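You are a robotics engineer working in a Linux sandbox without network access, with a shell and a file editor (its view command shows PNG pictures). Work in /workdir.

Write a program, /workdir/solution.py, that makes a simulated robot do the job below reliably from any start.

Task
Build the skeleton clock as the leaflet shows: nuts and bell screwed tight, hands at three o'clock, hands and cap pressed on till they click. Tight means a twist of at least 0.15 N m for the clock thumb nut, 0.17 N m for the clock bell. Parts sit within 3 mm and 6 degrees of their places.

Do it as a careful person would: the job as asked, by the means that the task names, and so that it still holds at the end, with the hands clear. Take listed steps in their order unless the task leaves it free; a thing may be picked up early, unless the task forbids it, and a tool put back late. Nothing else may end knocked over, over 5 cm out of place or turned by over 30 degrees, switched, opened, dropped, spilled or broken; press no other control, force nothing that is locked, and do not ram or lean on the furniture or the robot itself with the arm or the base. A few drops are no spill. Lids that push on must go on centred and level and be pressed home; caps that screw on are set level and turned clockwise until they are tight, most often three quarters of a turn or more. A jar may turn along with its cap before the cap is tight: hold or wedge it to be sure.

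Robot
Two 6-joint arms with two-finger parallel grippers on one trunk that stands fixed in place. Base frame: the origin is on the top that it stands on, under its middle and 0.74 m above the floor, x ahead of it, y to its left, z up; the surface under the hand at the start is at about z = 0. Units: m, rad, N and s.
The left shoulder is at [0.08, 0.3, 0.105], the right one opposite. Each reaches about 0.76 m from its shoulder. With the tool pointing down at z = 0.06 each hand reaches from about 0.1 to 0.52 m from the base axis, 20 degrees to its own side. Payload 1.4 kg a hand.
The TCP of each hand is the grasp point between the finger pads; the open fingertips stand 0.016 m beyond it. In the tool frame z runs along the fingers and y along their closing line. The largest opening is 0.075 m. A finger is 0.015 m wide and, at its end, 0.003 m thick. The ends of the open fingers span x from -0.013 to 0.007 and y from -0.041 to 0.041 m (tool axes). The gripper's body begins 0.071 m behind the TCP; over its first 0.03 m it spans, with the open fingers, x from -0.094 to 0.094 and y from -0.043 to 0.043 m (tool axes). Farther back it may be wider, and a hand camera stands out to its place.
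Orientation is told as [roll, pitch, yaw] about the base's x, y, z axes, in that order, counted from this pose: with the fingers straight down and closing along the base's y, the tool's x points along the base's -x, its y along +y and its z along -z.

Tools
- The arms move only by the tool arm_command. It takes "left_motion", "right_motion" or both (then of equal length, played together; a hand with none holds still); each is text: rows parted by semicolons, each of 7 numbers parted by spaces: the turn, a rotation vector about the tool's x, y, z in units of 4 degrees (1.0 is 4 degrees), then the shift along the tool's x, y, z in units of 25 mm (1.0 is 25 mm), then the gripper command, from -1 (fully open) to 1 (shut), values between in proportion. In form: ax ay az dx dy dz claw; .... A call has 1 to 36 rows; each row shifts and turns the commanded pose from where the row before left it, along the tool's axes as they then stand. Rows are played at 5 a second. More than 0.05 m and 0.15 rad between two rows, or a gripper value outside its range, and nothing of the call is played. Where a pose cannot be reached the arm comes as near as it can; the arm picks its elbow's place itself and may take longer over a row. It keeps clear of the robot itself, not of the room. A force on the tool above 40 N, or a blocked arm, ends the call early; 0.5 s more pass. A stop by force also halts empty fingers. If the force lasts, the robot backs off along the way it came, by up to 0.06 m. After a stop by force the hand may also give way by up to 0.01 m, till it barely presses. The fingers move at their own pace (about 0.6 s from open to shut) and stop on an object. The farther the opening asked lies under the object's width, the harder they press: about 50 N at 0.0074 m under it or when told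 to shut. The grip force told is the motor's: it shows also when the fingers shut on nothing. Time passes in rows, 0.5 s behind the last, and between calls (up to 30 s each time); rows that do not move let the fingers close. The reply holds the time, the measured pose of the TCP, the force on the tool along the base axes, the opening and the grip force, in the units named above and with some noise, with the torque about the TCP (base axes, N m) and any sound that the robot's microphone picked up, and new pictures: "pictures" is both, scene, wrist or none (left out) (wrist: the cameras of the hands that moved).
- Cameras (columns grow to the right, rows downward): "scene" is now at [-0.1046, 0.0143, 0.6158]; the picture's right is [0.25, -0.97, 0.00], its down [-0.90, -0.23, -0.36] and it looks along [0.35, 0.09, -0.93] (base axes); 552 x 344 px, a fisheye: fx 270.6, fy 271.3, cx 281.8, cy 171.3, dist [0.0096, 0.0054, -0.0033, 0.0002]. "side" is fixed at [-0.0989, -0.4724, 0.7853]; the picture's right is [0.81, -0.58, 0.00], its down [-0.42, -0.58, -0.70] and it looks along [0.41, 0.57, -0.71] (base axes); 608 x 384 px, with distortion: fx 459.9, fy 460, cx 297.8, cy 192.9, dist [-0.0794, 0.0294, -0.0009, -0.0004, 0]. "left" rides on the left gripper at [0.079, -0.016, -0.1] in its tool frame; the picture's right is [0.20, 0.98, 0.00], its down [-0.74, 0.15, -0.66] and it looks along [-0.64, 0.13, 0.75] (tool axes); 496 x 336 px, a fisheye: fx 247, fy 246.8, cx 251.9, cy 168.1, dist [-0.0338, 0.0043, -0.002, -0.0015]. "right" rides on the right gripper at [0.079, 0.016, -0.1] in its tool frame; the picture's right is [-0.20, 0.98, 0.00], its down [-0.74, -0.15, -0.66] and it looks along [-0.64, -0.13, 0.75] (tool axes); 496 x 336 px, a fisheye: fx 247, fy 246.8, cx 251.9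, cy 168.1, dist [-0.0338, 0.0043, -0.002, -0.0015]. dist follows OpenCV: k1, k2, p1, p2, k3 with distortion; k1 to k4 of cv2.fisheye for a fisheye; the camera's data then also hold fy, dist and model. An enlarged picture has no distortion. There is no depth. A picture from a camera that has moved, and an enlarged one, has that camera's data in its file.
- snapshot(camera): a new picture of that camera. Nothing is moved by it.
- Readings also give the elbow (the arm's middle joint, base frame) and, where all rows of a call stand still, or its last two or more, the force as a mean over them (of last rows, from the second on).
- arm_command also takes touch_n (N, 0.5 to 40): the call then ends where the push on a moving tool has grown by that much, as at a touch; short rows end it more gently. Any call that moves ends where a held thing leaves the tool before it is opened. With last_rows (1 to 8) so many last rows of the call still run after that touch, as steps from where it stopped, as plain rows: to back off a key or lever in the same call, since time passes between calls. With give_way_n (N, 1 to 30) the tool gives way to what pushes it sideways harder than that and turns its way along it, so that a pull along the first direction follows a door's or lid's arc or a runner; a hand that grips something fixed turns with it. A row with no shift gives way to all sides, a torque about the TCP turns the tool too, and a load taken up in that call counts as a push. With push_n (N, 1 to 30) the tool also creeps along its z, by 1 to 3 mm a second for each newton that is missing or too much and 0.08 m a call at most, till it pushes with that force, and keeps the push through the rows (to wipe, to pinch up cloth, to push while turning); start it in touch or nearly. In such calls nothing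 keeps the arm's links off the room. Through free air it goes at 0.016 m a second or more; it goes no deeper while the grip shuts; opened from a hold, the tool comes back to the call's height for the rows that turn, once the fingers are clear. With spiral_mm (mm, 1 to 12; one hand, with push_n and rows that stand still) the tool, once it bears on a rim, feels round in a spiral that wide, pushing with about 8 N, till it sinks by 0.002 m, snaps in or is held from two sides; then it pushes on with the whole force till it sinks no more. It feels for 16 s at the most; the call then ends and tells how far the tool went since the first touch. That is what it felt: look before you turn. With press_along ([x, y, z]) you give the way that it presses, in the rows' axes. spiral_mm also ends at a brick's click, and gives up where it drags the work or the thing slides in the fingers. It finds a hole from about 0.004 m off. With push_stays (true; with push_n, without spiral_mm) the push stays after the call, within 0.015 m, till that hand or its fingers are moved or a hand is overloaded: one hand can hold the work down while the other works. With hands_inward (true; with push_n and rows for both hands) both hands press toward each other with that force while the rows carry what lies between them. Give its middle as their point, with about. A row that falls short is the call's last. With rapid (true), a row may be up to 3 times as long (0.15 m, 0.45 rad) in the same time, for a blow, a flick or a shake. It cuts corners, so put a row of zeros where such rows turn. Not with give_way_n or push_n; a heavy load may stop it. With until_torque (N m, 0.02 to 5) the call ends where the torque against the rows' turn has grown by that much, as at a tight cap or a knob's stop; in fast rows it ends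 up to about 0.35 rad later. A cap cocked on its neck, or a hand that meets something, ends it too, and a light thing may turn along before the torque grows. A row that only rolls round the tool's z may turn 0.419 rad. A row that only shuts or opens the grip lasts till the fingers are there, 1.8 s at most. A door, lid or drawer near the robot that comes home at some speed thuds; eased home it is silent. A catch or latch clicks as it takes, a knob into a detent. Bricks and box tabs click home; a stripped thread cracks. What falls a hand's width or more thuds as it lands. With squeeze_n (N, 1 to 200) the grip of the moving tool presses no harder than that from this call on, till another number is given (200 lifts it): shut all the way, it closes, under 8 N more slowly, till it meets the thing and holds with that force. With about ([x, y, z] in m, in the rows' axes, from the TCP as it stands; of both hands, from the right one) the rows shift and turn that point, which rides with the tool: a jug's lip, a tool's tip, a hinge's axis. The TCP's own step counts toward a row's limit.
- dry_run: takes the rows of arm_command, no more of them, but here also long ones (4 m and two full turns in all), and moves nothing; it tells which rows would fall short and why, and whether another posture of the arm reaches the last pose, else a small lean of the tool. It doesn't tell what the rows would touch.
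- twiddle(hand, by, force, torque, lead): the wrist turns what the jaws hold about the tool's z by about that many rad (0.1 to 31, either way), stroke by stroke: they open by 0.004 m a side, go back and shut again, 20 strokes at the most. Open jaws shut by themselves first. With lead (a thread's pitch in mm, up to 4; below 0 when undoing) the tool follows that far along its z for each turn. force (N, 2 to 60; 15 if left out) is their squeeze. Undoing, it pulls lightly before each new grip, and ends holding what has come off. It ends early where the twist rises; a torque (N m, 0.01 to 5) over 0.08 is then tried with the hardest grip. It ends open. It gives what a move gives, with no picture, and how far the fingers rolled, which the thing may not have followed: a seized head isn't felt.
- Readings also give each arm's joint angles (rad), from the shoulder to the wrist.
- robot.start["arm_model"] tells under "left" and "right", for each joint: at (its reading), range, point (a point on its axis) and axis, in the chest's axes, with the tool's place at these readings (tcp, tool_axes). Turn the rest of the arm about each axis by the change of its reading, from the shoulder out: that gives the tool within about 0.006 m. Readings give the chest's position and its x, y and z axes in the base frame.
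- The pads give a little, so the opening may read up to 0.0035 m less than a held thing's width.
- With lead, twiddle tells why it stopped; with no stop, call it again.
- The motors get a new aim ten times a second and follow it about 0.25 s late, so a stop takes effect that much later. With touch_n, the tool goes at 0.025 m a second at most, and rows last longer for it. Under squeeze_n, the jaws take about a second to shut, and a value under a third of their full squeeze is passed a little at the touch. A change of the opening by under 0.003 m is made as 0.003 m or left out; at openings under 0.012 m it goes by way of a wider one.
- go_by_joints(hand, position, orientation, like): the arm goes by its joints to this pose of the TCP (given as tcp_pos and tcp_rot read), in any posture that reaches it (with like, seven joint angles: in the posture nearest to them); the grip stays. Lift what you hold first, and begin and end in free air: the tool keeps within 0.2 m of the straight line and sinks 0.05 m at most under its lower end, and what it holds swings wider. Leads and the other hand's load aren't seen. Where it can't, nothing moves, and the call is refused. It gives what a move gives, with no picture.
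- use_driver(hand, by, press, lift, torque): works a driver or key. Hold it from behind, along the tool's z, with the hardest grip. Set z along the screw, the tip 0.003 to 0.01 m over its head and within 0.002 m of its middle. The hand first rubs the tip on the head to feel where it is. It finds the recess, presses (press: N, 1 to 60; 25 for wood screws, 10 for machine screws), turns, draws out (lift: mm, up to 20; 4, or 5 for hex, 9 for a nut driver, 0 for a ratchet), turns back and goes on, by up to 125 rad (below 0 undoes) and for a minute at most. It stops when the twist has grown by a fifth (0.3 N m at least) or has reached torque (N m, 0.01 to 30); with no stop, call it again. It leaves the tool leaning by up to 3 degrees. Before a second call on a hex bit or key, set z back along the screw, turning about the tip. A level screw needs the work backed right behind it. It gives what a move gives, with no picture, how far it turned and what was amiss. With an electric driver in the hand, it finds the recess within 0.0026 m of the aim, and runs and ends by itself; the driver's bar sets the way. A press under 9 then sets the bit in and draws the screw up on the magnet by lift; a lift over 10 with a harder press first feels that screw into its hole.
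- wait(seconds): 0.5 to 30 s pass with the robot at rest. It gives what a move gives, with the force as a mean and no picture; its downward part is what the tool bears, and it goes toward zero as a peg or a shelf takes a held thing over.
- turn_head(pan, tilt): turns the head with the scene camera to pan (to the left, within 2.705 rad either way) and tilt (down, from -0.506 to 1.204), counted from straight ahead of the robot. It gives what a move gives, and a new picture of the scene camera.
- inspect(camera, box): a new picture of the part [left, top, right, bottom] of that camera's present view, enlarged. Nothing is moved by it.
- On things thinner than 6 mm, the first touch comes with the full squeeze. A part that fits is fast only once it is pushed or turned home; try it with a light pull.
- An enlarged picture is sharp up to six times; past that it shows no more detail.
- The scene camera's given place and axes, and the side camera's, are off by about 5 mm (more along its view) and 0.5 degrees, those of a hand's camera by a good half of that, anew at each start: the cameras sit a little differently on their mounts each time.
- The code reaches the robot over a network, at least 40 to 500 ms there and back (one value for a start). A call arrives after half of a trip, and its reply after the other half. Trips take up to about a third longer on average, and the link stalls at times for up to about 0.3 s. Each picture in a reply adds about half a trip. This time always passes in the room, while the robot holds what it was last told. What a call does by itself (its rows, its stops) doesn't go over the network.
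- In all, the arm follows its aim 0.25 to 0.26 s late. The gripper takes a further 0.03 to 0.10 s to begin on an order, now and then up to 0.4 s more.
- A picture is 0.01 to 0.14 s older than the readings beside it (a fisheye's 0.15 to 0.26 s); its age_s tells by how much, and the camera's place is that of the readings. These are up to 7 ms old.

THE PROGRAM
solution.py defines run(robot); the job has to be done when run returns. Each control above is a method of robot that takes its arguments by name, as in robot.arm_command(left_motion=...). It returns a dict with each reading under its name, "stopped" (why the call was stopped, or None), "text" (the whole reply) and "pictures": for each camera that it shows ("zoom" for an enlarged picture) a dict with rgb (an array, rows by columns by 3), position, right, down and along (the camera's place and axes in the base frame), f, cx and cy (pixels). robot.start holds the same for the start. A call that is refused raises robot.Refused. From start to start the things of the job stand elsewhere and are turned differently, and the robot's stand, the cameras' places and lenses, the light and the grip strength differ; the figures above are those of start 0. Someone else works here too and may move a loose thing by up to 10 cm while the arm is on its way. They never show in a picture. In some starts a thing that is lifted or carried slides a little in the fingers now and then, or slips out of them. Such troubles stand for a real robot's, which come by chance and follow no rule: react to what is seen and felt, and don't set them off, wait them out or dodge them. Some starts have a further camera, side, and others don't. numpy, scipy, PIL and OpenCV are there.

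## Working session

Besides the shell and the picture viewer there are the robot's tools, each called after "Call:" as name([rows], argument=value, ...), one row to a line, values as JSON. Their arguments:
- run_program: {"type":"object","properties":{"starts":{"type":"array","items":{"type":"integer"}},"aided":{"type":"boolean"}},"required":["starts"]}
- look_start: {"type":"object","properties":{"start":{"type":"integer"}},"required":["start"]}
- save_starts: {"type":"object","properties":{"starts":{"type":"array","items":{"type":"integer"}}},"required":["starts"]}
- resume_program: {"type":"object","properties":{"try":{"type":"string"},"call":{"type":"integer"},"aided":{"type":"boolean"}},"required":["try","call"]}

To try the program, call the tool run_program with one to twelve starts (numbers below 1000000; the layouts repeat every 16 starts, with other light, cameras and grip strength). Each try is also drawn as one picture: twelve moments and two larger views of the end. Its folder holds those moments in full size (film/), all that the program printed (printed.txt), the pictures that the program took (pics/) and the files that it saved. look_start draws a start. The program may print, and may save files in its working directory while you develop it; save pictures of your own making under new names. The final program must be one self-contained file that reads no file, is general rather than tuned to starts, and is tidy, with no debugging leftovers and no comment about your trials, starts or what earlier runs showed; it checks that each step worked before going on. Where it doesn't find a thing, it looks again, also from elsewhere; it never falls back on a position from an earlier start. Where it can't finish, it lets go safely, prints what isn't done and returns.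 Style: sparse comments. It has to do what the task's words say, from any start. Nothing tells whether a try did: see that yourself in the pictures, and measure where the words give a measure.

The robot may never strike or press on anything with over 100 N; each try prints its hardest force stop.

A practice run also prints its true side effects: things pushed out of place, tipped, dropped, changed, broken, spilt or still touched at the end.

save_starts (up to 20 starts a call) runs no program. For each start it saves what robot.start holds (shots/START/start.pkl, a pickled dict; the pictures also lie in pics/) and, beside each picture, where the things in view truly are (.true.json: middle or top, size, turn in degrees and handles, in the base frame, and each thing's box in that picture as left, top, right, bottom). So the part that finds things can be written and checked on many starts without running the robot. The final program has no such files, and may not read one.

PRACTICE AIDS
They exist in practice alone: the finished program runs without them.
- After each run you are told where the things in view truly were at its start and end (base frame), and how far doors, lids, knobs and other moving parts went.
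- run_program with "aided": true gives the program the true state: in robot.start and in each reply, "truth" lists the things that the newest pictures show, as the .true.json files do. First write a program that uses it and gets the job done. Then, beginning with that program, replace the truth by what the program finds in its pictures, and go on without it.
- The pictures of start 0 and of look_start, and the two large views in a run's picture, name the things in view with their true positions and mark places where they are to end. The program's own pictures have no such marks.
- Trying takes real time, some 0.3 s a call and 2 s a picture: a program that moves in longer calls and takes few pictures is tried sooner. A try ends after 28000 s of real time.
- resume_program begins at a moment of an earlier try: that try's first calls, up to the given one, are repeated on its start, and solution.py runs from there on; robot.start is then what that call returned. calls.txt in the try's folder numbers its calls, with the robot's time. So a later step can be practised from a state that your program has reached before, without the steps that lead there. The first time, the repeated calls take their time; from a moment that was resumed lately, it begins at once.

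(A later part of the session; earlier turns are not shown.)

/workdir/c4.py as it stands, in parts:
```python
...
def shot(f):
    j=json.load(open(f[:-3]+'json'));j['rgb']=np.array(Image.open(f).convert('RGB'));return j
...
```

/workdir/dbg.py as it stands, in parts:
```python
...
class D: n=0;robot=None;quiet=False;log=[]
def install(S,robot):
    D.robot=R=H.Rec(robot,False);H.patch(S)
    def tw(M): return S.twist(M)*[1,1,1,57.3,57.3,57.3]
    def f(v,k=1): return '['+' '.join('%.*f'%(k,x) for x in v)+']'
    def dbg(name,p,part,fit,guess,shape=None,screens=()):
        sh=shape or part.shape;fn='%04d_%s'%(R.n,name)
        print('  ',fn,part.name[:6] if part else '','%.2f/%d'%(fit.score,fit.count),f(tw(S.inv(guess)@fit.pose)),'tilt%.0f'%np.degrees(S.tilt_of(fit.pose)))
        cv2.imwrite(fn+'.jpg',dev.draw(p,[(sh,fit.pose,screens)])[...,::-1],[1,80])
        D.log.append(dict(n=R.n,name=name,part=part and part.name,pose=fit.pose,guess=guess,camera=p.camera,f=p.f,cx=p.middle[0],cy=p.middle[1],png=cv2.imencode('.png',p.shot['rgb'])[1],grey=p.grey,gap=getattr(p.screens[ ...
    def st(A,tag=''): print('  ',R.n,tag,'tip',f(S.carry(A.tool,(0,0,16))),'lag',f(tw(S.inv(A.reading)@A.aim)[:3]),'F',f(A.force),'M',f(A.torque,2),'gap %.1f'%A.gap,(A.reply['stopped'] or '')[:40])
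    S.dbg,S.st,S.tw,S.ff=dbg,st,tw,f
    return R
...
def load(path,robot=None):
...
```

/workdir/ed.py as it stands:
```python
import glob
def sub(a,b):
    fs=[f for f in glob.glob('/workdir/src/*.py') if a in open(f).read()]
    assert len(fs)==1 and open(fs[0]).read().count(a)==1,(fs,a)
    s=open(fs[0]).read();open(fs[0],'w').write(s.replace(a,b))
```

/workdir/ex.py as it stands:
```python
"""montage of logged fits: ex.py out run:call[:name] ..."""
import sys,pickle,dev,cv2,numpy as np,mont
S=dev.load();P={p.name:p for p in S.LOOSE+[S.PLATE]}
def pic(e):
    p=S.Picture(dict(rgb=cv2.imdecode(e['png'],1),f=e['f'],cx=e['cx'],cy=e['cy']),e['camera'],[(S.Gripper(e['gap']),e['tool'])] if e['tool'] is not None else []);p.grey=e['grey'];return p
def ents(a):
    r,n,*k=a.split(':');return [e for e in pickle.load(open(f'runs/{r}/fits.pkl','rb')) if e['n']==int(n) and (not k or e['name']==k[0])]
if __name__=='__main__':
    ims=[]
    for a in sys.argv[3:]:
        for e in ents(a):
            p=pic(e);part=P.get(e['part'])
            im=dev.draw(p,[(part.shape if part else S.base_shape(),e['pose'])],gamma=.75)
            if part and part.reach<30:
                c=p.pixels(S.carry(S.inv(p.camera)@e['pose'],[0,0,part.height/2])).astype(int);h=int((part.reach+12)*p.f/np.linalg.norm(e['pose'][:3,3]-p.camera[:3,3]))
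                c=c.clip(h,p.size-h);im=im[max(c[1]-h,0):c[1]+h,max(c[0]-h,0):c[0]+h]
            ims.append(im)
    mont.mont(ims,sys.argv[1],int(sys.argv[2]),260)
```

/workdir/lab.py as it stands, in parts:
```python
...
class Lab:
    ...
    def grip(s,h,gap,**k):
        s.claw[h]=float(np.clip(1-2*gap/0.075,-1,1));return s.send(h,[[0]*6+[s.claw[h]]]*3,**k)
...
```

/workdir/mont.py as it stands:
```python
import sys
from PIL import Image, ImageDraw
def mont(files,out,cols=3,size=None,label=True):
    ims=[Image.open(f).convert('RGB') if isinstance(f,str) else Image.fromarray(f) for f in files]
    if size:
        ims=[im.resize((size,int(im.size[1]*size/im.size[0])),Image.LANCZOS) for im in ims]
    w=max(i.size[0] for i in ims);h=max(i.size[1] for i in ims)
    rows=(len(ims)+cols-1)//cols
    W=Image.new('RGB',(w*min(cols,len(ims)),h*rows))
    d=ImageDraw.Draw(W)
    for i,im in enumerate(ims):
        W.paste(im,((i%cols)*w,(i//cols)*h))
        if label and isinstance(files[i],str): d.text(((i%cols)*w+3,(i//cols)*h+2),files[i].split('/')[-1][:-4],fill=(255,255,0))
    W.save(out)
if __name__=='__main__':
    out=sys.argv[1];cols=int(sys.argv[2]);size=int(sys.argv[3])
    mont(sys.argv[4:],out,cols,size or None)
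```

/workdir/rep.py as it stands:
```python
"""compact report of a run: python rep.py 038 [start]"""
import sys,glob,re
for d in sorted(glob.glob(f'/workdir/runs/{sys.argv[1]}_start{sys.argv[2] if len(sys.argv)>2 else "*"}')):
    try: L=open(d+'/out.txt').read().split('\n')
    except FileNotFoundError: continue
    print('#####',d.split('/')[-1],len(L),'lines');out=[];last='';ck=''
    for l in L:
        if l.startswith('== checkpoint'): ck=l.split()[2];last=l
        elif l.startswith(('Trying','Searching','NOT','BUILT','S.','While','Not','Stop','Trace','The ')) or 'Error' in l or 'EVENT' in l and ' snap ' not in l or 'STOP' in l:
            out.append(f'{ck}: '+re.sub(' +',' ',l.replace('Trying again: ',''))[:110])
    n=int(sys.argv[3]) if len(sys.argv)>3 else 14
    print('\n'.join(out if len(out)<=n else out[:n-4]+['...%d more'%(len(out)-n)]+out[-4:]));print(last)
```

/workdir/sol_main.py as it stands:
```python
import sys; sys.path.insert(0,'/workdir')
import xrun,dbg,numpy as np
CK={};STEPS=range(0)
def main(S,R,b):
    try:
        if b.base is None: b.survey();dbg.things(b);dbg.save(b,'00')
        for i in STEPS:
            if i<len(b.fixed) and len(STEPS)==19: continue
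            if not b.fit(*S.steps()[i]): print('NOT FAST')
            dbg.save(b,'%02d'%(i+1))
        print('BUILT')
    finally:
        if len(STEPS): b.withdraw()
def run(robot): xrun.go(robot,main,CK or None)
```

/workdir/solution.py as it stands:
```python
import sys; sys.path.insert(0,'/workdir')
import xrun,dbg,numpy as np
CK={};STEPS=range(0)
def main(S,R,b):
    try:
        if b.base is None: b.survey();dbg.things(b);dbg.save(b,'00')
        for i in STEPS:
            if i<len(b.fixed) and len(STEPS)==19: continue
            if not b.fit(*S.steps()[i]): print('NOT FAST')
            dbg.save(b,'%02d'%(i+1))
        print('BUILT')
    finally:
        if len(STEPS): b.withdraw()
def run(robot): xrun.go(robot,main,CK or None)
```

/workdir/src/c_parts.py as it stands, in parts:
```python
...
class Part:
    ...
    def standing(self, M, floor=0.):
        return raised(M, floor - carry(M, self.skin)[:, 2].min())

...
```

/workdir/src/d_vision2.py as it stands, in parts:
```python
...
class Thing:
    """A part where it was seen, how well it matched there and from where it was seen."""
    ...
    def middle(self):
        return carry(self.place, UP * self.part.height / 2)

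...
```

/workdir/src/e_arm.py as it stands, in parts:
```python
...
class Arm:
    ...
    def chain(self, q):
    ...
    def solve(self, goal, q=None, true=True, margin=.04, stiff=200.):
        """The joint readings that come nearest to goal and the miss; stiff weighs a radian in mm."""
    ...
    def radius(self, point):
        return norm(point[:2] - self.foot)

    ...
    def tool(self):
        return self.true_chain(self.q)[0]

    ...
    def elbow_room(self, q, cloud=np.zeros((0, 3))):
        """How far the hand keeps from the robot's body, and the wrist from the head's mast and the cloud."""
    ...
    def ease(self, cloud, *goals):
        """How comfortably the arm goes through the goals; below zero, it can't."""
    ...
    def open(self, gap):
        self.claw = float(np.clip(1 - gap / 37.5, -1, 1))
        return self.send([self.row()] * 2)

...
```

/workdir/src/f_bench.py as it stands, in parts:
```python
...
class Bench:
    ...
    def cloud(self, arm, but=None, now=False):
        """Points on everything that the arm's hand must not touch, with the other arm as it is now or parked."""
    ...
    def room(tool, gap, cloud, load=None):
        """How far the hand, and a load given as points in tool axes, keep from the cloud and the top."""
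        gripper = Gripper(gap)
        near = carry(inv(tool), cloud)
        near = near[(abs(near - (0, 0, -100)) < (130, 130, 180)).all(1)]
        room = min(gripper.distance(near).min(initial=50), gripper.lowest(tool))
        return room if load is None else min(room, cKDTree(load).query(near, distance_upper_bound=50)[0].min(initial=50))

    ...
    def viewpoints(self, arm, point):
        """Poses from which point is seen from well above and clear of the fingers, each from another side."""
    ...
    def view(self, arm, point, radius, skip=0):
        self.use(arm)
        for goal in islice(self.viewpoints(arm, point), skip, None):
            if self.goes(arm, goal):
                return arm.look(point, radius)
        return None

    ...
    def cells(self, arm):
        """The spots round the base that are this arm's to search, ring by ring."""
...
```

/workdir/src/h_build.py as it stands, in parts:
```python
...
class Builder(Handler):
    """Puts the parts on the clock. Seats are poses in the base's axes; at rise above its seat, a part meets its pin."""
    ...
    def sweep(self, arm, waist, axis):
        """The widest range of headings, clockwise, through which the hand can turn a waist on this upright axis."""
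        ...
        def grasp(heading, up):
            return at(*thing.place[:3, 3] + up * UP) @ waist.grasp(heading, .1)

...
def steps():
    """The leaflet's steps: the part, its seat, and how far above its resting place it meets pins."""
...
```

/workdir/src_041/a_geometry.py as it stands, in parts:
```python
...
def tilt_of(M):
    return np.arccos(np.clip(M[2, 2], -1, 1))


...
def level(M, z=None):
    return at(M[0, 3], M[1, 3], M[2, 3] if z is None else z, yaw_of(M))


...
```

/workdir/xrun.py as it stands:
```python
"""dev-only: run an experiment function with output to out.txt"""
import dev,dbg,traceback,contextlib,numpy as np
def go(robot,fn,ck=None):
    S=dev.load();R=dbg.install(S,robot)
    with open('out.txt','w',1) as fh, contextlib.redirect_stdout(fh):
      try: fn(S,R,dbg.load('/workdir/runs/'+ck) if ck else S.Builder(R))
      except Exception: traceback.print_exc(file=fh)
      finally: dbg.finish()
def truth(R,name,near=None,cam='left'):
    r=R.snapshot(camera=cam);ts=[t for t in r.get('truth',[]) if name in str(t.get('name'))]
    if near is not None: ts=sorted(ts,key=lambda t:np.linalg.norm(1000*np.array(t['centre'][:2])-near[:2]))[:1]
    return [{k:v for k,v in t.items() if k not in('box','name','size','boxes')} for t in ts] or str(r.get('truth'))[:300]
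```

```bash
cd /workdir; cat > /tmp/e5.py <<'E'
from ed import sub
sub("'blue', (4, 28), turns=12)","'blue', (4.5, 39.5), turns=12)")
sub("'blue': (warmth < -.06) & (light < 1.3)","'blue': (warmth < -.06) & (light < 1.3) | (warmth < -.2)")
sub('''        cloud = self.cloud(arm)
        for turn in (0, .8, -.8, 1.5, -1.5):''','''        cloud, rays = self.cloud(arm), []
        for turn in (0, .8, -.8, 1.5, -1.5):''')
sub('''                ray = camera[:3, :3] @ (aside, -.36, 1)
                goal = at(*(point - camera[:3, 3] - ray * (point[2] - camera[2, 3]) / ray[2])[:2]) @ tool
                if arm.radius(goal[:3, 3]) > 160 and self.room(goal, arm.gap, cloud) > 20 and arm.ease(cloud, goal) > .2:
                    yield goal
''','''                ray = camera[:3, :3] @ (aside, -.36, 1)
                goal = at(*(point - camera[:3, 3] - ray * (point[2] - camera[2, 3]) / ray[2])[:2]) @ tool
                if arm.radius(goal[:3, 3]) < 160 or any(norm(ray - other) < .33 for other in rays):
                    continue
                if self.room(goal, arm.gap, cloud) > 20 and arm.ease(cloud, goal) > .2 and arm.elbow_room(arm.solve(goal)[0], cloud) > 12:
                    rays.append(ray)
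                    yield goal
''')
sub('''    if part.teeth:
        radius, height, count''','''    if part is CAP and tilt_of(fit.pose) > 2.1:
        return 0.
    if part.teeth:
        radius, height, count''')
sub('''        arm.grey = np.median(colours, 0)
        for _, picture in tiles:
            picture.grey = arm.grey
''','''        arm.grey = np.median(colours, 0)
        for spot, picture in tiles:
            picture.grey = arm.grey
            keep_tile(spot, picture)  #DBG
''')
E
python /tmp/e5.py
python - <<'E'
s=open('/workdir/dbg.py').read()
s=s.replace("    S.dbg,S.st,S.tw,S.ff=dbg,st,tw,f","""    def keep_tile(spot,p): D.log.append(dict(n=0,name='tile',part=None,spot=spot,camera=p.camera,f=p.f,cx=p.middle[0],cy=p.middle[1],png=cv2.imencode('.png',p.shot['rgb'])[1],grey=p.grey,gap=p.screens[0][0].half*2,tool=p.screens[0][1]))
    S.dbg,S.st,S.tw,S.ff,S.keep_tile=dbg,st,tw,f,keep_tile""")
s=s.replace("        sh=shape or part.shape;","        if not p: return\n        sh=shape or part.shape;")
open('/workdir/dbg.py','w').write(s)
E
cat > sim.py <<'E'
"""offline planning with a stub robot"""
import dev,dbg,glob,numpy as np,time
S=dev.load();S.st=S.dbg=lambda *a,**k:None
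def follow(self,*legs,**k):
    path=[q for leg in legs for q in leg]
    if path: self.q=path[-1];self.reading=self.aim=self.chain(self.q)[0]
S.Arm.follow=follow;S.Arm.allows=lambda self,path:min(map(self.elbow_room,path))>0;S.Arm.look=lambda self,*a:self.tool@self.eye
def ck(run,k='00'): return dbg.load(sorted(glob.glob(f'/workdir/runs/{run}/ck_{k}_*'))[0])
E
cat > /tmp/c.py <<'E'
from sim import *
b=ck('042_start67');b.things=[]
for arm in b.left,b.right:
    for spot in b.cells(arm):
        n=len(list(b.viewpoints(arm,spot)));c=b.view(arm,spot,110)
        print(arm.side[0],spot[:2].round(),n,'NONE' if c is None else '%.0f° %.0f'%(np.degrees(np.arctan2(np.linalg.norm((c[:3,3]-spot)[:2]),c[2,3]-15)),np.linalg.norm(c[:3,3]-spot)),end=' | ')
E
python /tmp/c.py
```

```text
   no go: there is no clear way
   no go: there is no clear way
   no go: there is no clear way
l [-20. 208.] 3 NONE | l [ 85. 188.] 5 4° 196 | l [167. 256.] 5 34° 280 | l [167. 362.] 5 4° 196 | l [ 85. 430.] 5 4° 196 | l [-20. 410.] 5 4° 196 | l [ 22. 535.] 5 27° 260 | l [132. 524.] 5 27° 260 | l [223. 462.] 5 27° 260 | l [275. 364.] 5 27° 260 | l [275. 254.] 5 27° 260 | l [223. 157.] 3 27° 260 | l [132.  95.] 5 27° 260 | l [22. 83.] 4 27° 260 | l [ 70. -21.] 4 27° 260 | l [179.   3.] 5 27° 260 | l [273.  61.] 4 27° 260 | l [380. 253.] 4 27° 260 | l [380. 365.] 5 27° 260 | l [343. 470.] 5 27° 260 | l [273. 557.] 5 27° 260 | l [179. 616.] 4 27° 260 | l [400. 571.] 4 35° 266 | l [456. 474.] 4 35° 266 | l [484. 365.] 4 35° 266 | l [484. 253.] 4 35° 266 | l [456. 145.] 4 35° 266 | l [400.  48.] 3 35° 266 | l [519.  41.] 1 47° 270 | l [588. 365.] 1 47° 270 | l [565. 475.] 1 47° 270 | l [519. 578.] 1 47° 270 | l [691. 365.] 0 NONE | r [ 175. -237.] 4 4° 191 | r [  93. -169.] 3 4° 191 |    no go: there is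 no clear way
r [ -12. -190.] 1 NONE | r [ 231. -138.] 4 27° 255 | r [ 283. -235.] 4 27° 255 | r [ 388. -235.] 3 47° 265 | r [ 351. -130.] 4 27° 255 | r [281. -43.] 3 27° 255 | r [408. -29.] 3 35° 262 | r [ 464. -126.] 3 35° 262 | r [ 492. -235.] 3 39° 277 | r [ 596. -234.] 1 48° 273 | r [527. -22.] 1 47° 265 | r [ 680. -124.] 0 NONE | 
```

```bash
cd /workdir; cat >> sim.py <<'E'
import io,contextlib,sys
def stub():
    A,B=S.Arm,S.Builder
    A.send=lambda self,*a,**k:None
    def op(self,gap): self.gap=gap;self.claw=1-gap/37.5
    A.open=op
    def shut(self,*a): self.gap=self.want-1
    A.shut=shut
    pick=B.pick
    def pk(self,arm,thing,grip): arm.want=grip.waist.width;return pick(self,arm,thing,grip)
    B.pick=pk
    B.locate=lambda *a:True;B.check_hold=lambda *a:None;B.is_bare=lambda *a:True
    def examine(self,thing,arm=None):
        if thing in self.things and S.tilt_of(thing.place)<.5: thing.place=thing.part.standing(S.level(thing.place))
        return thing
    B.examine=examine
    B.gauge=lambda self,arm,part,seat,rise:(self.base@seat,S.inv(self.base@seat)@arm.tool@self.hold)
    def seated(self,arm,part,seat,rise):
        n=len(list(self.viewpoints(arm,(self.base@seat)[:3,3])))
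        if n<2: print('FEW VIEWS',n)
        return S.Thing(part,self.base@seat),seat
    B.seated=seated
    def screw(self,arm,thing):
        for w in thing.part.waists:
            h=self.sweep(arm,w,thing.place[:3,3]);print('sweep',len(h))
            arm.open(w.width+13);self.go(arm,S.at(*thing.place[:3,3]+20*S.UP)@w.grasp(h[1],.1))
        return True
    B.screw=screw
    press=B.press
    def pr(self,arm,thing): press(self,arm,thing);return True
    B.press=pr
def play(run,fix=None,k='00'):
    b=ck(run,k);line=[]
    if fix: fix(b)
    for i,step in enumerate(S.steps()):
        if i<len(b.fixed): continue
        out=io.StringIO();t=time.time()
        with contextlib.redirect_stdout(out):
            try: b.fit(*step)
            except Exception as e: print('FAIL',repr(e));b.clock.add(step[0].shape,step[1],edges=True);b.fixed.append(S.Thing(step[0],b.base@step[1]))
        w=[]
        for l in out.getvalue().split('\n'):
            p=l.split()
            if l.startswith('pick'): w.append('%s%s/%s'%(p[1][0].upper(),p[p.index('lean')+1],p[-1]))
            elif l.startswith('put'): w.append('put'+('' if p[p.index('tilt')+1]=='0' else p[p.index('tilt')+1]))
            elif l.startswith('sweep'): w.append('sw'+p[1])
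            elif l.startswith(('Trying','FAIL','FEW')) and l[:50] not in w: w.append(l[:50])
        line.append(step[0].name[:3]+':'+' '.join(w[:8]).replace('0.','.'))
    return run+' '+' | '.join(line)
if __name__=='__main__':
    stub();S.Builder.search=lambda *a:False
    from multiprocessing import Pool
    for l in Pool(4).map(play,sys.argv[1:]): print(l)
E
nproc; time python sim.py 042_start6{4,5,6,7,8,9} 042_start7{0,1} 2>&1 | cut -c1-1100
```

```text
2
042_start64 bar:L.10/.93 | bra:L.18/.93 | cop:L.10/.93 | esc:L.10/.92 | anc:L.10/.99 | pil:L.18/.76 | pil:L.18/.92 | pil:L.10/.93 | pil:L.40/.84 | fro:L.18/.79 | thu:L.10/.96 sw35 | thu:L-.05/.96 sw35 | thu:L-.35/.34 sw35 | thu:R-.20/.97 put L-.20/.86 sw35 | bel:L.18/.95 sw35 sw14 | dia:R-.20/.77 put L.10/.79 | hou:L-.20/.77 | min:R.10/.96 put L.10/.59 | cap:Trying again: there is no way to take the cap. R-.35/.33 put L-.20/.82
042_start65 bar:L.10/.93 | bra:L.25/.90 | cop:L.32/.71 | esc:L.10/.87 | anc:L.18/1.00 | pil:L.18/.94 | pil:L.18/.93 | pil:L.18/.84 | pil:L.25/.95 | fro:L.18/.97 | thu:L.18/.93 sw35 | thu:L.10/1.00 sw35 | thu:L.10/.94 sw35 | thu:L.10/.95 sw35 | bel:L-.35/.39 sw35 sw14 | dia:R.32/.90 put L.18/.77 | hou:R-.05/.96 put L.10/.72 | min:L-.20/.75 | cap:R.40/.94 put118 R-.20/.93 put101 R-.20/.92 put90 R-.20/.92 put90
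042_start66 bar:L-.05/.93 | bra:L.40/.78 | cop:L.10/.93 | esc:L.25/.92 | anc:L.18/1.00 | pil:L.18/.96 | pil:L.18/.96 | pil:L.18/1.00 | pil:L.32/.97 | fro:L.10/.96 | thu:L-.20/.81 sw35 | thu:L.10/.93 sw35 | thu:L.10/.93 sw35 | thu:L.10/.93 sw35 | bel:L.40/.95 sw35 sw14 | dia:L.55/.74 | hou:L.10/.26 | min:L.10/.39 | cap:L-.20/.93
042_start67 bar:L.10/.99 | bra:L.25/.92 | cop:L-.35/.64 | esc:L.18/.94 | anc:L-.05/.74 | pil:L.25/.96 | pil:L.18/.93 | pil:L.18/.94 | pil:L.40/.95 | fro:L.25/.97 | thu:L-.35/.92 sw35 | thu:L.10/.89 sw35 | thu:R-.05/.95 put L-.05/.92 sw35 | thu:FAIL Lost('the thumb nut is not to be found') | bel:L.55/.99 sw35 sw14 | dia:R.40/.84 put6 L.18/.99 | hou:L-.35/.87 | min:R.10/.97 put L.18/.99 | cap:R-.20/.96 put L.10/.77
042_start68 bar:L.25/.97 | bra:L.25/.93 | cop:L.10/.94 | esc:L.18/.94 | anc:L.25/.80 | pil:L.18/.70 | pil:L.18/.99 | pil:L.18/.98 | pil:L.18/.95 | fro:L.25/.75 | thu:L.18/.99 sw35 | thu:L-.20/.85 sw35 | thu:L.10/.82 sw35 | thu:L-.35/.75 sw35 | bel:L.18/.98 sw35 sw14 | dia:R.10/.85 put L.18/.75 | hou:R.10/.96 put L.10/.98 | min:L.32/.69 | cap:R-.05/.94 put L.10/.71
042_start69 bar:L.10/.93 | bra:L-.35/.72 | cop:L.10/.63 | esc:L.40/.92 | anc:FAIL Lost('the anchor is not to be found') | pil:L.32/.91 | pil:L.25/.96 | pil:L.18/.98 | pil:L.18/.97 | fro:L.25/.93 | thu:L.25/.85 sw35 | thu:L-.20/.88 sw35 | thu:L-.35/.58 sw35 | thu:R-.05/.93 put L-.20/.95 sw35 | bel:L.70/.97 put L.25/.85 sw35 sw14 | dia:R.10/.87 put L.18/.99 | hou:R-.05/.97 put L.18/.70 | min:R.10/.93 put L.18/.98 | cap:R.18/.86 put135 R.10/.83 put101 R-.05/.92 put90 R.10/.62 put45
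042_start70 bar:L.10/.91 | bra:L.25/.95 | cop:L.10/.89 | esc:L.18/.92 | anc:L.18/.99 | pil:L.18/.72 | pil:L.25/.96 | pil:L.18/.93 | pil:L.18/.94 | fro:L.25/.97 | thu:L.18/.96 sw35 | thu:L.18/.97 sw35 | thu:L.10/.94 sw35 | thu:L.10/.80 sw35 | bel:L.40/.83 sw35 sw14 | dia:R.25/.99 put6 L.18/.98 | hou:R.10/.92 put L.10/.81 | min:R.10/.98 put L.18/.98 | cap:R-.05/.96 put L.10/.59
042_start71 bar:L-.05/.93 | bra:L.25/.95 | cop:L-.35/.89 put73 L-.19/.71 put6 L.10/.94 | esc:L.10/.94 | anc:L.18/.99 | pil:L-.20/.81 | pil:L.18/1.00 | pil:L.18/.94 | pil:L.25/.95 | fro:L.10/.96 | thu:L.10/.96 sw35 | thu:L.10/1.00 sw35 | thu:L.10/.84 sw35 | thu:L.10/1.00 sw35 | bel:L.40/.99 sw35 sw14 | dia:R.25/.87 Trying again: there is no clear way. R.32/.86 R.25/.61 put6 L.10/.79 | hou:L-.05/.71 | min:L.32/.77 | cap:L.10/.94
real	4m30.418s
user	7m34.776s
sys	0m3.275s
```

```bash
cd /workdir; sed -i 's/STEPS=range(0)/STEPS=range(19)/' sol_main.py; cp sol_main.py solution.py
```

```text
(no output)
```

Call:
run_program(starts=[72,73,74,75], aided=true)

```text
start 72: the program ran to its end; ended at 4502 s after 2807 calls; force stops 0; side effects: none; picture: runs/043_start72/film.png
truly, at the start (base frame, m): spring barrel middle [0.097, 0.504, 0.008], turned 61.0 degrees; large brass wheel middle [0.411, 0.353, 0.027], turned 119.0 degrees; copper wheel middle [0.416, 0.265, 0.029], turned -99.0 degrees; steel escape wheel middle [0.253, 0.285, 0.031], turned 4.0 degrees; blue anchor middle [0.172, 0.192, 0.021], turned -92.0 degrees; clock pillar middle [0.562, 0.379, 0.022], turned -11.0 degrees; clock pillar middle [0.171, 0.381, 0.008], turned -92.0 degrees; clock pillar middle [0.174, 0.532, 0.022], turned 44.0 degrees; clock pillar middle [0.5, 0.343, 0.022], turned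 83.0 degrees; front plate middle [0.401, -0.055, 0.014], turned -99.0 degrees; enamel clock face middle [0.4, -0.21, 0.013], turned -79.0 degrees; clock thumb nut middle [0.265, -0.041, 0.007], turned 31.0 degrees; clock thumb nut middle [0.201, -0.001, 0.007], turned -121.0 degrees; clock thumb nut middle [0.168, -0.092, 0.007], turned -92.0 degrees; clock thumb nut middle [0.148, -0.225, 0.007], turned 56.0 degrees; short hour hand middle [0.178, -0.14, 0.005], turned -85.0 degrees
truly, at the end (base frame, m): spring barrel middle [0.252, 0.13, 0.033], turned -60.0 degrees; large brass wheel middle [0.295, 0.13, 0.042], turned -10.0 degrees; copper wheel middle [0.322, 0.103, 0.044], turned -39.0 degrees; steel escape wheel middle [0.344, 0.13, 0.046], turned 82.0 degrees; blue anchor middle [0.368, 0.13, 0.046], turned -90.0 degrees; clock pillar middle [0.23, 0.075, 0.047], turned 65.0 degrees; clock pillar middle [0.14, 0.025, 0.008], turned -165.0 degrees; clock pillar middle [0.38, 0.075, 0.047], turned -144.0 degrees; clock pillar middle [0.38, 0.185, 0.047], turned 54.0 degrees; front plate middle [0.401, -0.055, 0.014], turned -99.0 degrees; enamel clock face middle [0.4, -0.21, 0.013], turned -79.0 degrees; clock thumb nut middle [0.265, -0.041, 0.007], turned 31.0 degrees; clock thumb nut middle [0.201, -0.001, 0.007], turned -121.0 degrees; clock thumb nut middle [0.168, -0.092, 0.007], turned -92.0 degrees; clock thumb nut middle [0.148, -0.225, 0.007], turned 56.0 degrees; short hour hand middle [0.178, -0.14, 0.005], turned -85.0 degrees

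start 73: the program ran to its end; ended at 4972 s after 2201 calls; force stops 0; side effects: none; picture: runs/043_start73/film.png
truly, at the start (base frame, m): spring barrel middle [0.186, 0.487, 0.014], turned 169.0 degrees; large brass wheel middle [0.433, 0.278, 0.018], turned 109.0 degrees; copper wheel middle [0.331, 0.366, 0.029], turned -20.0 degrees; steel escape wheel middle [0.105, 0.18, 0.021], turned 105.0 degrees; blue anchor middle [0.373, 0.561, 0.021], turned -34.0 degrees; clock pillar middle [0.347, 0.303, 0.032], turned 180.0 degrees; clock pillar middle [0.475, 0.483, 0.022], turned -135.0 degrees; clock pillar middle [0.138, 0.287, 0.022], turned -120.0 degrees; clock pillar middle [0.127, 0.118, 0.022], turned 11.0 degrees; front plate middle [0.394, -0.043, 0.014], turned -87.0 degrees; enamel clock face middle [0.458, -0.187, 0.015], turned -84.0 degrees; clock thumb nut middle [0.122, 0.035, 0.007], turned 62.0 degrees; clock thumb nut middle [0.257, -0.013, 0.007], turned 65.0 degrees; clock thumb nut middle [0.183, -0.027, 0.007], turned -70.0 degrees; clock thumb nut middle [0.079, -0.107, 0.007], turned 149.0 degrees; short hour hand middle [0.194, -0.147, 0.005], turned -100.0 degrees
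truly, at the end (base frame, m): spring barrel middle [0.252, 0.131, 0.033], turned 87.0 degrees; large brass wheel middle [0.294, 0.13, 0.042], turned 6.0 degrees; copper wheel middle [0.322, 0.103, 0.044], turned -54.0 degrees; steel escape wheel middle [0.343, 0.13, 0.046], turned -70.0 degrees; blue anchor middle [0.368, 0.13, 0.046], turned -90.0 degrees; clock pillar middle [0.38, 0.185, 0.047], turned -150.0 degrees; clock pillar middle [0.23, 0.075, 0.047], turned 134.0 degrees; clock pillar middle [0.381, 0.075, 0.047], turned 84.0 degrees; front plate middle [0.305, 0.129, 0.072], turned -90.0 degrees; enamel clock face middle [0.458, -0.187, 0.015], turned -84.0 degrees; clock thumb nut middle [0.119, 0.034, 0.007], turned 78.0 degrees; clock thumb nut middle [0.257, -0.013, 0.007], turned 65.0 degrees; clock thumb nut middle [0.183, -0.027, 0.007], turned -70.0 degrees; clock thumb nut middle [0.079, -0.107, 0.007], turned 149.0 degrees; short hour hand middle [0.194, -0.147, 0.005], turned -100.0 degrees; long minute hand middle [0.218, -0.214, 0.005], turned -166.0 degrees

start 74: the program ran to its end; ended at 3450 s after 1639 calls; force stops 5, the hardest at 60 N; side effects: none; picture: runs/043_start74/film.png
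truly, at the start (base frame, m): spring barrel middle [0.363, 0.451, 0.018], turned -58.0 degrees; large brass wheel middle [0.616, 0.495, 0.017], turned 88.0 degrees; copper wheel middle [0.155, 0.456, 0.019], turned -164.0 degrees; steel escape wheel middle [0.02, 0.557, 0.021], turned -62.0 degrees; blue anchor middle [0.392, 0.049, 0.019], turned 157.0 degrees; clock pillar middle [0.236, 0.483, 0.032], turned 47.0 degrees; clock pillar middle [0.523, 0.556, 0.022], turned -112.0 degrees; clock pillar middle [0.463, 0.342, 0.022], turned -11.0 degrees; clock pillar middle [0.492, 0.137, 0.022], turned 86.0 degrees; front plate middle [0.374, 0.052, 0.014], turned -90.0 degrees; enamel clock face middle [0.438, -0.092, 0.015], turned -86.0 degrees; clock thumb nut middle [0.147, 0.193, 0.007], turned 112.0 degrees; clock thumb nut middle [0.187, 0.092, 0.007], turned -132.0 degrees; clock thumb nut middle [0.12, 0.018, 0.007], turned -13.0 degrees; clock thumb nut middle [0.187, 0.011, 0.007], turned -6.0 degrees; short hour hand middle [0.246, -0.033, 0.005], turned 143.0 degrees
truly, at the end (base frame, m): spring barrel middle [0.252, 0.23, 0.033], turned -103.0 degrees; large brass wheel middle [0.295, 0.23, 0.042], turned 166.0 degrees; copper wheel middle [0.322, 0.203, 0.044], turned 75.0 degrees; steel escape wheel middle [0.344, 0.23, 0.046], turned 146.0 degrees; blue anchor middle [0.368, 0.231, 0.046], turned -90.0 degrees; clock pillar middle [0.381, 0.175, 0.047], turned -119.0 degrees; clock pillar middle [0.229, 0.285, 0.047], turned -113.0 degrees; clock pillar middle [0.379, 0.285, 0.047], turned -101.0 degrees; clock pillar middle [0.23, 0.175, 0.047], turned 116.0 degrees; front plate middle [0.305, 0.23, 0.07], turned -90.0 degrees; enamel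 clock face middle [0.294, 0.231, 0.074], turned -90.0 degrees; clock thumb nut middle [0.38, 0.176, 0.079], turned 102.0 degrees; clock thumb nut middle [0.38, 0.286, 0.079], turned -117.0 degrees; clock thumb nut middle [0.23, 0.175, 0.079], turned -9.0 degrees; clock thumb nut middle [0.23, 0.285, 0.079], turned 144.0 degrees; short hour hand middle [0.296, 0.219, 0.088], turned -86.0 degrees

start 75: the program ran to its end; ended at 3516 s after 1737 calls; force stops 5, the hardest at 52 N; side effects: none; picture: runs/043_start75/film.png
truly, at the start (base frame, m): spring barrel middle [0.317, 0.488, 0.018], turned -24.0 degrees; large brass wheel middle [0.4, 0.331, 0.027], turned -140.0 degrees; copper wheel middle [0.271, 0.318, 0.029], turned 60.0 degrees; steel escape wheel middle [0.128, 0.406, 0.021], turned -139.0 degrees; blue anchor middle [0.464, 0.244, 0.021], turned 10.0 degrees; clock pillar middle [0.385, 0.414, 0.032], turned 53.0 degrees; clock pillar middle [0.578, 0.463, 0.022], turned -95.0 degrees; clock pillar middle [0.072, 0.458, 0.022], turned -138.0 degrees; clock pillar middle [0.16, 0.193, 0.022], turned 137.0 degrees; front plate middle [0.388, -0.048, 0.014], turned -83.0 degrees; enamel clock face middle [0.417, -0.252, 0.015], turned -74.0 degrees; clock thumb nut middle [0.114, 0.088, 0.007], turned -58.0 degrees; clock thumb nut middle [0.102, 0.033, 0.007], turned 155.0 degrees; clock thumb nut middle [0.162, -0.096, 0.007], turned -98.0 degrees; clock thumb nut middle [0.22, -0.099, 0.007], turned 72.0 degrees; short hour hand middle [0.261, -0.202, 0.005], turned 45.0 degrees
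truly, at the end (base frame, m): spring barrel middle [0.253, 0.132, 0.033], turned 96.0 degrees; large brass wheel middle [0.295, 0.132, 0.042], turned 94.0 degrees; copper wheel middle [0.322, 0.104, 0.044], turned 175.0 degrees; steel escape wheel middle [0.344, 0.132, 0.046], turned 100.0 degrees; blue anchor middle [0.368, 0.132, 0.046], turned -91.0 degrees; clock pillar middle [0.23, 0.077, 0.047], turned -128.0 degrees; clock pillar middle [0.23, 0.187, 0.047], turned -112.0 degrees; clock pillar middle [0.381, 0.186, 0.047], turned 71.0 degrees; clock pillar middle [0.38, 0.076, 0.047], turned -118.0 degrees; front plate middle [0.304, 0.132, 0.07], turned -90.0 degrees; enamel clock face middle [0.295, 0.132, 0.074], turned -90.0 degrees; clock thumb nut middle [0.38, 0.076, 0.079], turned -41.0 degrees; clock thumb nut middle [0.38, 0.186, 0.079], turned -158.0 degrees; clock thumb nut middle [0.23, 0.077, 0.079], turned 114.0 degrees; clock thumb nut middle [0.23, 0.187, 0.079], turned 135.0 degrees; short hour hand middle [0.295, 0.121, 0.088], turned -88.0 degrees
```

```bash
cd /workdir; python rep.py 043 '*' 22
```

```text
##### 043_start72 1440 lines
08: the pillar is not where it was.
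08: Searching for the pillar.
08: something is in the way by the pillar.
08: something is in the way by the pillar.
08: the pillar does not come within reach.
08: the pillar does not come within reach.
08: the pillar does not come within reach.
08: the pillar does not come within reach.
08: the pillar does not come within reach.
08: the pillar does not come within reach.
08: the pillar does not come within reach.
08: the pillar does not come within reach.
08: the pillar does not come within reach.
08: the pillar does not come within reach.
08: the pillar does not come within reach.
08: the pillar does not come within reach.
08: the pillar does not come within reach.
08: the pillar does not come within reach.
...1 more
08: the pillar does not come within reach.
08: the pillar does not come within reach.
08: Traceback (most recent call last):
08: S.Lost: the pillar does not get into its place
== checkpoint 08 444 t=738 cpu=147
##### 043_start73 957 lines
00:  EVENT 182 thud stopped in row 5 (left hand): the held thing left the tool; the commanded pose i [193. 473. 17
00:  STOP (0, 0, None) 20.2 q [-0.85 -0.1 1.73 1.49 1.46 -0.83] elbow 57.0 tip [200. 487. 155.] goal [ 0.86 0.09 1
00: stopped in row 5 (left hand): the held thing left the tool; the commanded pose is now the measured one.
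02: the copper wheel has turned in the fingers.
02: the copper wheel has turned in the fingers.
02: the copper wheel has turned in the fingers.
02: the copper wheel has turned in the fingers.
02:  EVENT 364 None stopped in row 5 (left hand): the held thing left the tool; the commanded pose i [191. 74. 124
02:  STOP (75, 130, None) -0.7 q [0.98 0.05 1.76 1.39 1.73 1.31] elbow 57.0 tip [195. 60. 110.] goal [ 0.6 0.29 1.
02: stopped in row 5 (left hand): the held thing left the tool; the commanded pose is now the measured one.
09: the front plate has slipped from the fingers.
09: Searching for the front plate.
09: Searching for the front plate.
09: Searching for the front plate.
09: Searching for the front plate.
09: Searching for the front plate.
09: Searching for the front plate.
09: Traceback (most recent call last):
09: S.Lost: the front plate is not to be found
== checkpoint 09 661 t=1392 cpu=217
##### 043_start74 1106 lines
09: the front plate does not go onto its pin.
14:  EVENT 1285 None stopped in row 12 (left hand): the force on the tool passed its limit at 40 N (t [412. 229. 8
14:  STOP (75, 130, None) -2.3 q [0.15 0.42 1.45 1.23 1.66 0.81] elbow 57.0 tip [418. 227. 72.] goal [0.15 0.43 1.
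14: stopped in row 12 (left hand): the force on the tool passed its limit at 40 N (the readings are from after the
14:  EVENT 1299 None stopped in row 4 (left hand): the force on the tool passed its limit at 48 N (th [413. 232. 8
14:  EVENT 1300 None stopped in row 4 (left hand): the force on the tool passed its limit at 60 N (th [413. 232. 8
14: the fingers missed the bell.
14:  EVENT 1318 None stopped in row 4 (left hand): the force on the tool passed its limit at 53 N (th [412. 234. 8
14:  EVENT 1319 None stopped in row 4 (left hand): the force on the tool passed its limit at 58 N (th [412. 233. 8
14: the fingers missed the bell.
14: NOT FAST
18:  STOP (150, 150, 200) -0.9 q [ 1.66 0.76 0.81 1.33 1.5 -0.67] elbow 57.0 tip [ 47. -173. 99.] goal [ 1.66 0.81
18: a pose is out of reach.
18:  STOP (75, 75, None) -5.1 q [ 1.66 0.76 0.81 1.33 1.5 -0.67] elbow 57.0 tip [ 47. -173. 98.] goal [ 1.63 0.76 
18: a pose is out of reach.
18: the cap is not where it was.
18: there is no clear way.
18:  STOP (0, 0, None) 43.0 q [1.65 0.8 0.72 1.48 1.75 1.37] elbow 57.0 tip [ 29. -175. 103.] goal [1.65 0.88 0.83
...3 more
18: a pose is out of reach.
18: there is no clear way.
18: there is no clear way.
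19: BUILT
== checkpoint 19 1638 t=3444 cpu=312
##### 043_start75 1143 lines
02: the copper wheel is not where it was.
02:  EVENT 265 None stopped in row 4 (left hand): the held thing left the tool; the commanded pose i [324. 378. 18
02:  STOP (135, 135, 300) -3.0 q [-0.37 0.12 1.46 1.48 1.54 0.37] elbow 57.0 tip [324. 378. 165.] goal [ 1.22 -0.4
02: stopped in row 4 (left hand): the held thing left the tool; the commanded pose is now the measured one.
02: the copper wheel has turned in the fingers.
02:  EVENT 312 None stopped in row 5 (left hand): the held thing left the tool; the commanded pose i [160. 6. 75.]
02: the copper wheel has slipped from the fingers.
08: something is in the way by the pillar.
09: the fingers missed the front plate.
09: there is no way to take the front plate.
13: the thumb nut does not go onto its pin.
14:  EVENT 1358 None stopped in row 5 (left hand): the force on the tool passed its limit at 48 N (th [409. 131. 8
14:  EVENT 1359 None stopped in row 4 (left hand): the force on the tool passed its limit at 48 N (th [409. 130. 8
14: the fingers missed the bell.
14:  EVENT 1377 None stopped in row 5 (left hand): the force on the tool passed its limit at 50 N (th [412. 135. 8
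14:  EVENT 1378 None stopped in row 5 (left hand): the force on the tool passed its limit at 52 N (th [412. 135. 8
14: the fingers missed the bell.
14:  EVENT 1394 None stopped in row 11 (left hand): the force on the tool passed its limit at 40 N (t [412. 137. 8
...3 more
15:  EVENT 1415 None stopped in row 5 (right hand): the held thing left the tool; the commanded pose [ 375. -155. 
15:  STOP (75, 75, None) -4.9 q [0.42 0.17 1.71 0.98 1.66 0.49] elbow 57.0 tip [ 381. -161. 84.] goal [1.42 0.17 1
15: stopped in row 5 (right hand): the held thing left the tool; the commanded pose is now the measured one.
19: BUILT
== checkpoint 19 1736 t=3505 cpu=416
```

```bash
cd /workdir; awk '/checkpoint 14/{f=1} /checkpoint 15/{f=0} f' runs/043_start74/out.txt | cut -c1-210 | sed -n '12,52p'; ls runs/043_start74/12[89]*.jpg runs/043_start74/13[01]*.jpg | xargs -n1 basename | tr '\n' ' '
```

```text
   miss [-3.06 -2.3  27.95] [-0.72  0.89  0.8 ]
   1232_base  0.64/692 [0.5 -0.1 -0.8 -0.1 -0.3 0.2] tilt0
   1232_hold bell 0.80/306 [0.1 -0.1 -0.2 -0.4 -0.0 0.0] tilt1
   miss [ 1.42  0.45 27.58] [ 0.18 -0.27 -0.35]
   1234_base  0.64/705 [0.6 -0.1 -0.9 -0.1 -0.4 0.2] tilt0
   1234_hold bell 0.79/306 [-0.1 0.0 0.2 0.3 0.1 -0.0] tilt0
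   miss [ 0.02  0.4  22.23] [ 0.03  0.24 -0.3 ]
   1236_base  0.68/763 [0.8 -0.5 -0.3 -0.1 -0.4 0.3] tilt0
   1236_hold bell 0.78/305 [0.1 0.3 -0.0 0.4 -0.2 0.0] tilt1
   miss [-0.95 -0.03 10.69] [ 0.17 -0.08 -0.17]
   1236 entered 10.3 tip [431.6 227.8 83.8] lag [-2.5 -1.6 -1.3] F [1.8 -1.3 1.6] M [0.07 0.03 0.04] gap 15.5 
   1241_base  0.64/695 [0.6 -0.3 -0.1 -0.1 -0.4 0.2] tilt0
   1242_seated bell 0.83/321 [0.6 0.4 -0.8 0.0 0.2 0.0] tilt0
   1245_locate bell 0.76/356 [0.1 0.4 -1.4 0.2 0.3 0.0] tilt0
   1249 turned z 47.4 tip [430.7 226.4 71.2] lag [0.2 2.9 1.1] F [4.9 -2.8 5.6] M [0.08 0.01 0.10] gap 15.4 
   1252_locate bell 0.72/338 [-0.5 -1.5 0.4 -0.1 -0.1 -0.0] tilt0
   1255 turned z 47.8 tip [430.5 225.7 72.0] lag [0.8 -0.0 -0.2] F [3.3 -1.0 0.1] M [-0.08 -0.15 0.11] gap 15.3 
   1258_locate bell 0.72/333 [-0.0 0.0 -0.7 0.0 0.0 0.0] tilt0
   1262 turned z 47.1 tip [431.0 227.3 71.7] lag [0.5 -0.5 0.1] F [5.7 -2.1 2.8] M [-0.06 -0.15 0.10] gap 15.4 
   1265_locate bell 0.72/329 [0.1 0.6 -0.4 0.0 0.0 0.0] tilt0
   1269 turned z 46.7 tip [430.7 226.5 72.3] lag [2.2 1.7 -0.2] F [5.7 -2.4 1.9] M [-0.01 -0.12 0.14] gap 15.4 
   1272_locate bell 0.71/332 [0.3 0.3 -0.6 -0.0 -0.0 -0.0] tilt0
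   1276 turned z 46.1 tip [430.5 225.9 70.9] lag [1.9 0.4 -0.7] F [3.1 -1.5 1.4] M [-0.07 -0.19 0.12] gap 15.4 
   1279_locate bell 0.70/330 [0.1 -0.1 -0.5 -0.0 0.1 0.0] tilt0
   1282 turned z 45.6 tip [430.7 227.3 69.7] lag [0.0 0.0 0.0] F [-1.0 1.4 -0.6] M [-0.12 0.05 -0.37] gap 15.4 stopped in row 16 (left hand): the torqu
   EVENT 1285 None stopped in row 12 (left hand): the force on the tool passed its limit at 40 N (t [412. 229.  87.]
   STOP (75, 130, None) -2.3 q [0.15 0.42 1.45 1.23 1.66 0.81] elbow 57.0 tip [418. 227.  72.] goal [0.15 0.43 1.47 1.15 1.66 0.77] least 57 [[0.187, 0.2811, 0.3461]]
Trying again: stopped in row 12 (left hand): the force on the tool passed its limit at 40 N (the readings are from after the stop); the commanded pose is now the measured one.
   1286_base  0.58/814 [0.6 -0.1 -0.8 0.0 -0.6 0.1] tilt1
   1287_seated bell 0.77/353 [-0.0 0.4 -3.9 0.1 0.6 -0.0] tilt0
   1290_locate bell 0.76/338 [0.8 0.7 -0.1 -0.0 0.0 -0.0] tilt0
   1294 turned z 44.9 tip [430.5 229.3 68.3] lag [0.0 0.0 0.0] F [5.8 -0.1 2.9] M [0.01 -0.07 -0.35] gap 15.4 stopped in row 3 (left hand): the torque
   1298_locate bell 0.70/376 [-0.4 -2.9 -2.2 -0.1 -0.0 -0.0] tilt0
   EVENT 1299 None stopped in row 4 (left hand): the force on the tool passed its limit at 48 N (th [413. 232.  85.]
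   EVENT 1300 None stopped in row 4 (left hand): the force on the tool passed its limit at 60 N (th [413. 232.  85.]
Trying again: the fingers missed the bell.
   1305_base  0.60/889 [0.4 -1.0 -0.4 0.1 -0.6 -0.0] tilt1
   1306_seated bell 0.77/342 [-0.2 0.4 -3.8 0.0 0.4 -0.0] tilt0
   1309_locate bell 0.76/342 [0.3 2.0 -0.0 -0.0 0.2 0.0] tilt0
   1313 turned z 45.3 tip [430.5 228.9 68.1] lag [0.0 0.0 0.0] F [6.8 -0.7 3.4] M [0.08 0.00 -0.37] gap 15.4 stopped in row 3 (left hand): the torque
   1317_locate bell 0.70/367 [0.5 -2.9 -1.9 -0.1 -0.1 -0.0] tilt0
1286_base.jpg 1287_seated.jpg 1290_locate.jpg 1298_locate.jpg 1305_base.jpg 1306_seated.jpg 1309_locate.jpg 1317_locate.jpg 
```

```bash
cd /workdir; d=runs/043_start74; python mont.py v/a.png 3 496 $d/1298_locate.jpg $d/1305_base.jpg $d/1286_base.jpg; ls v/a.png
```

```text
v/a.png
```

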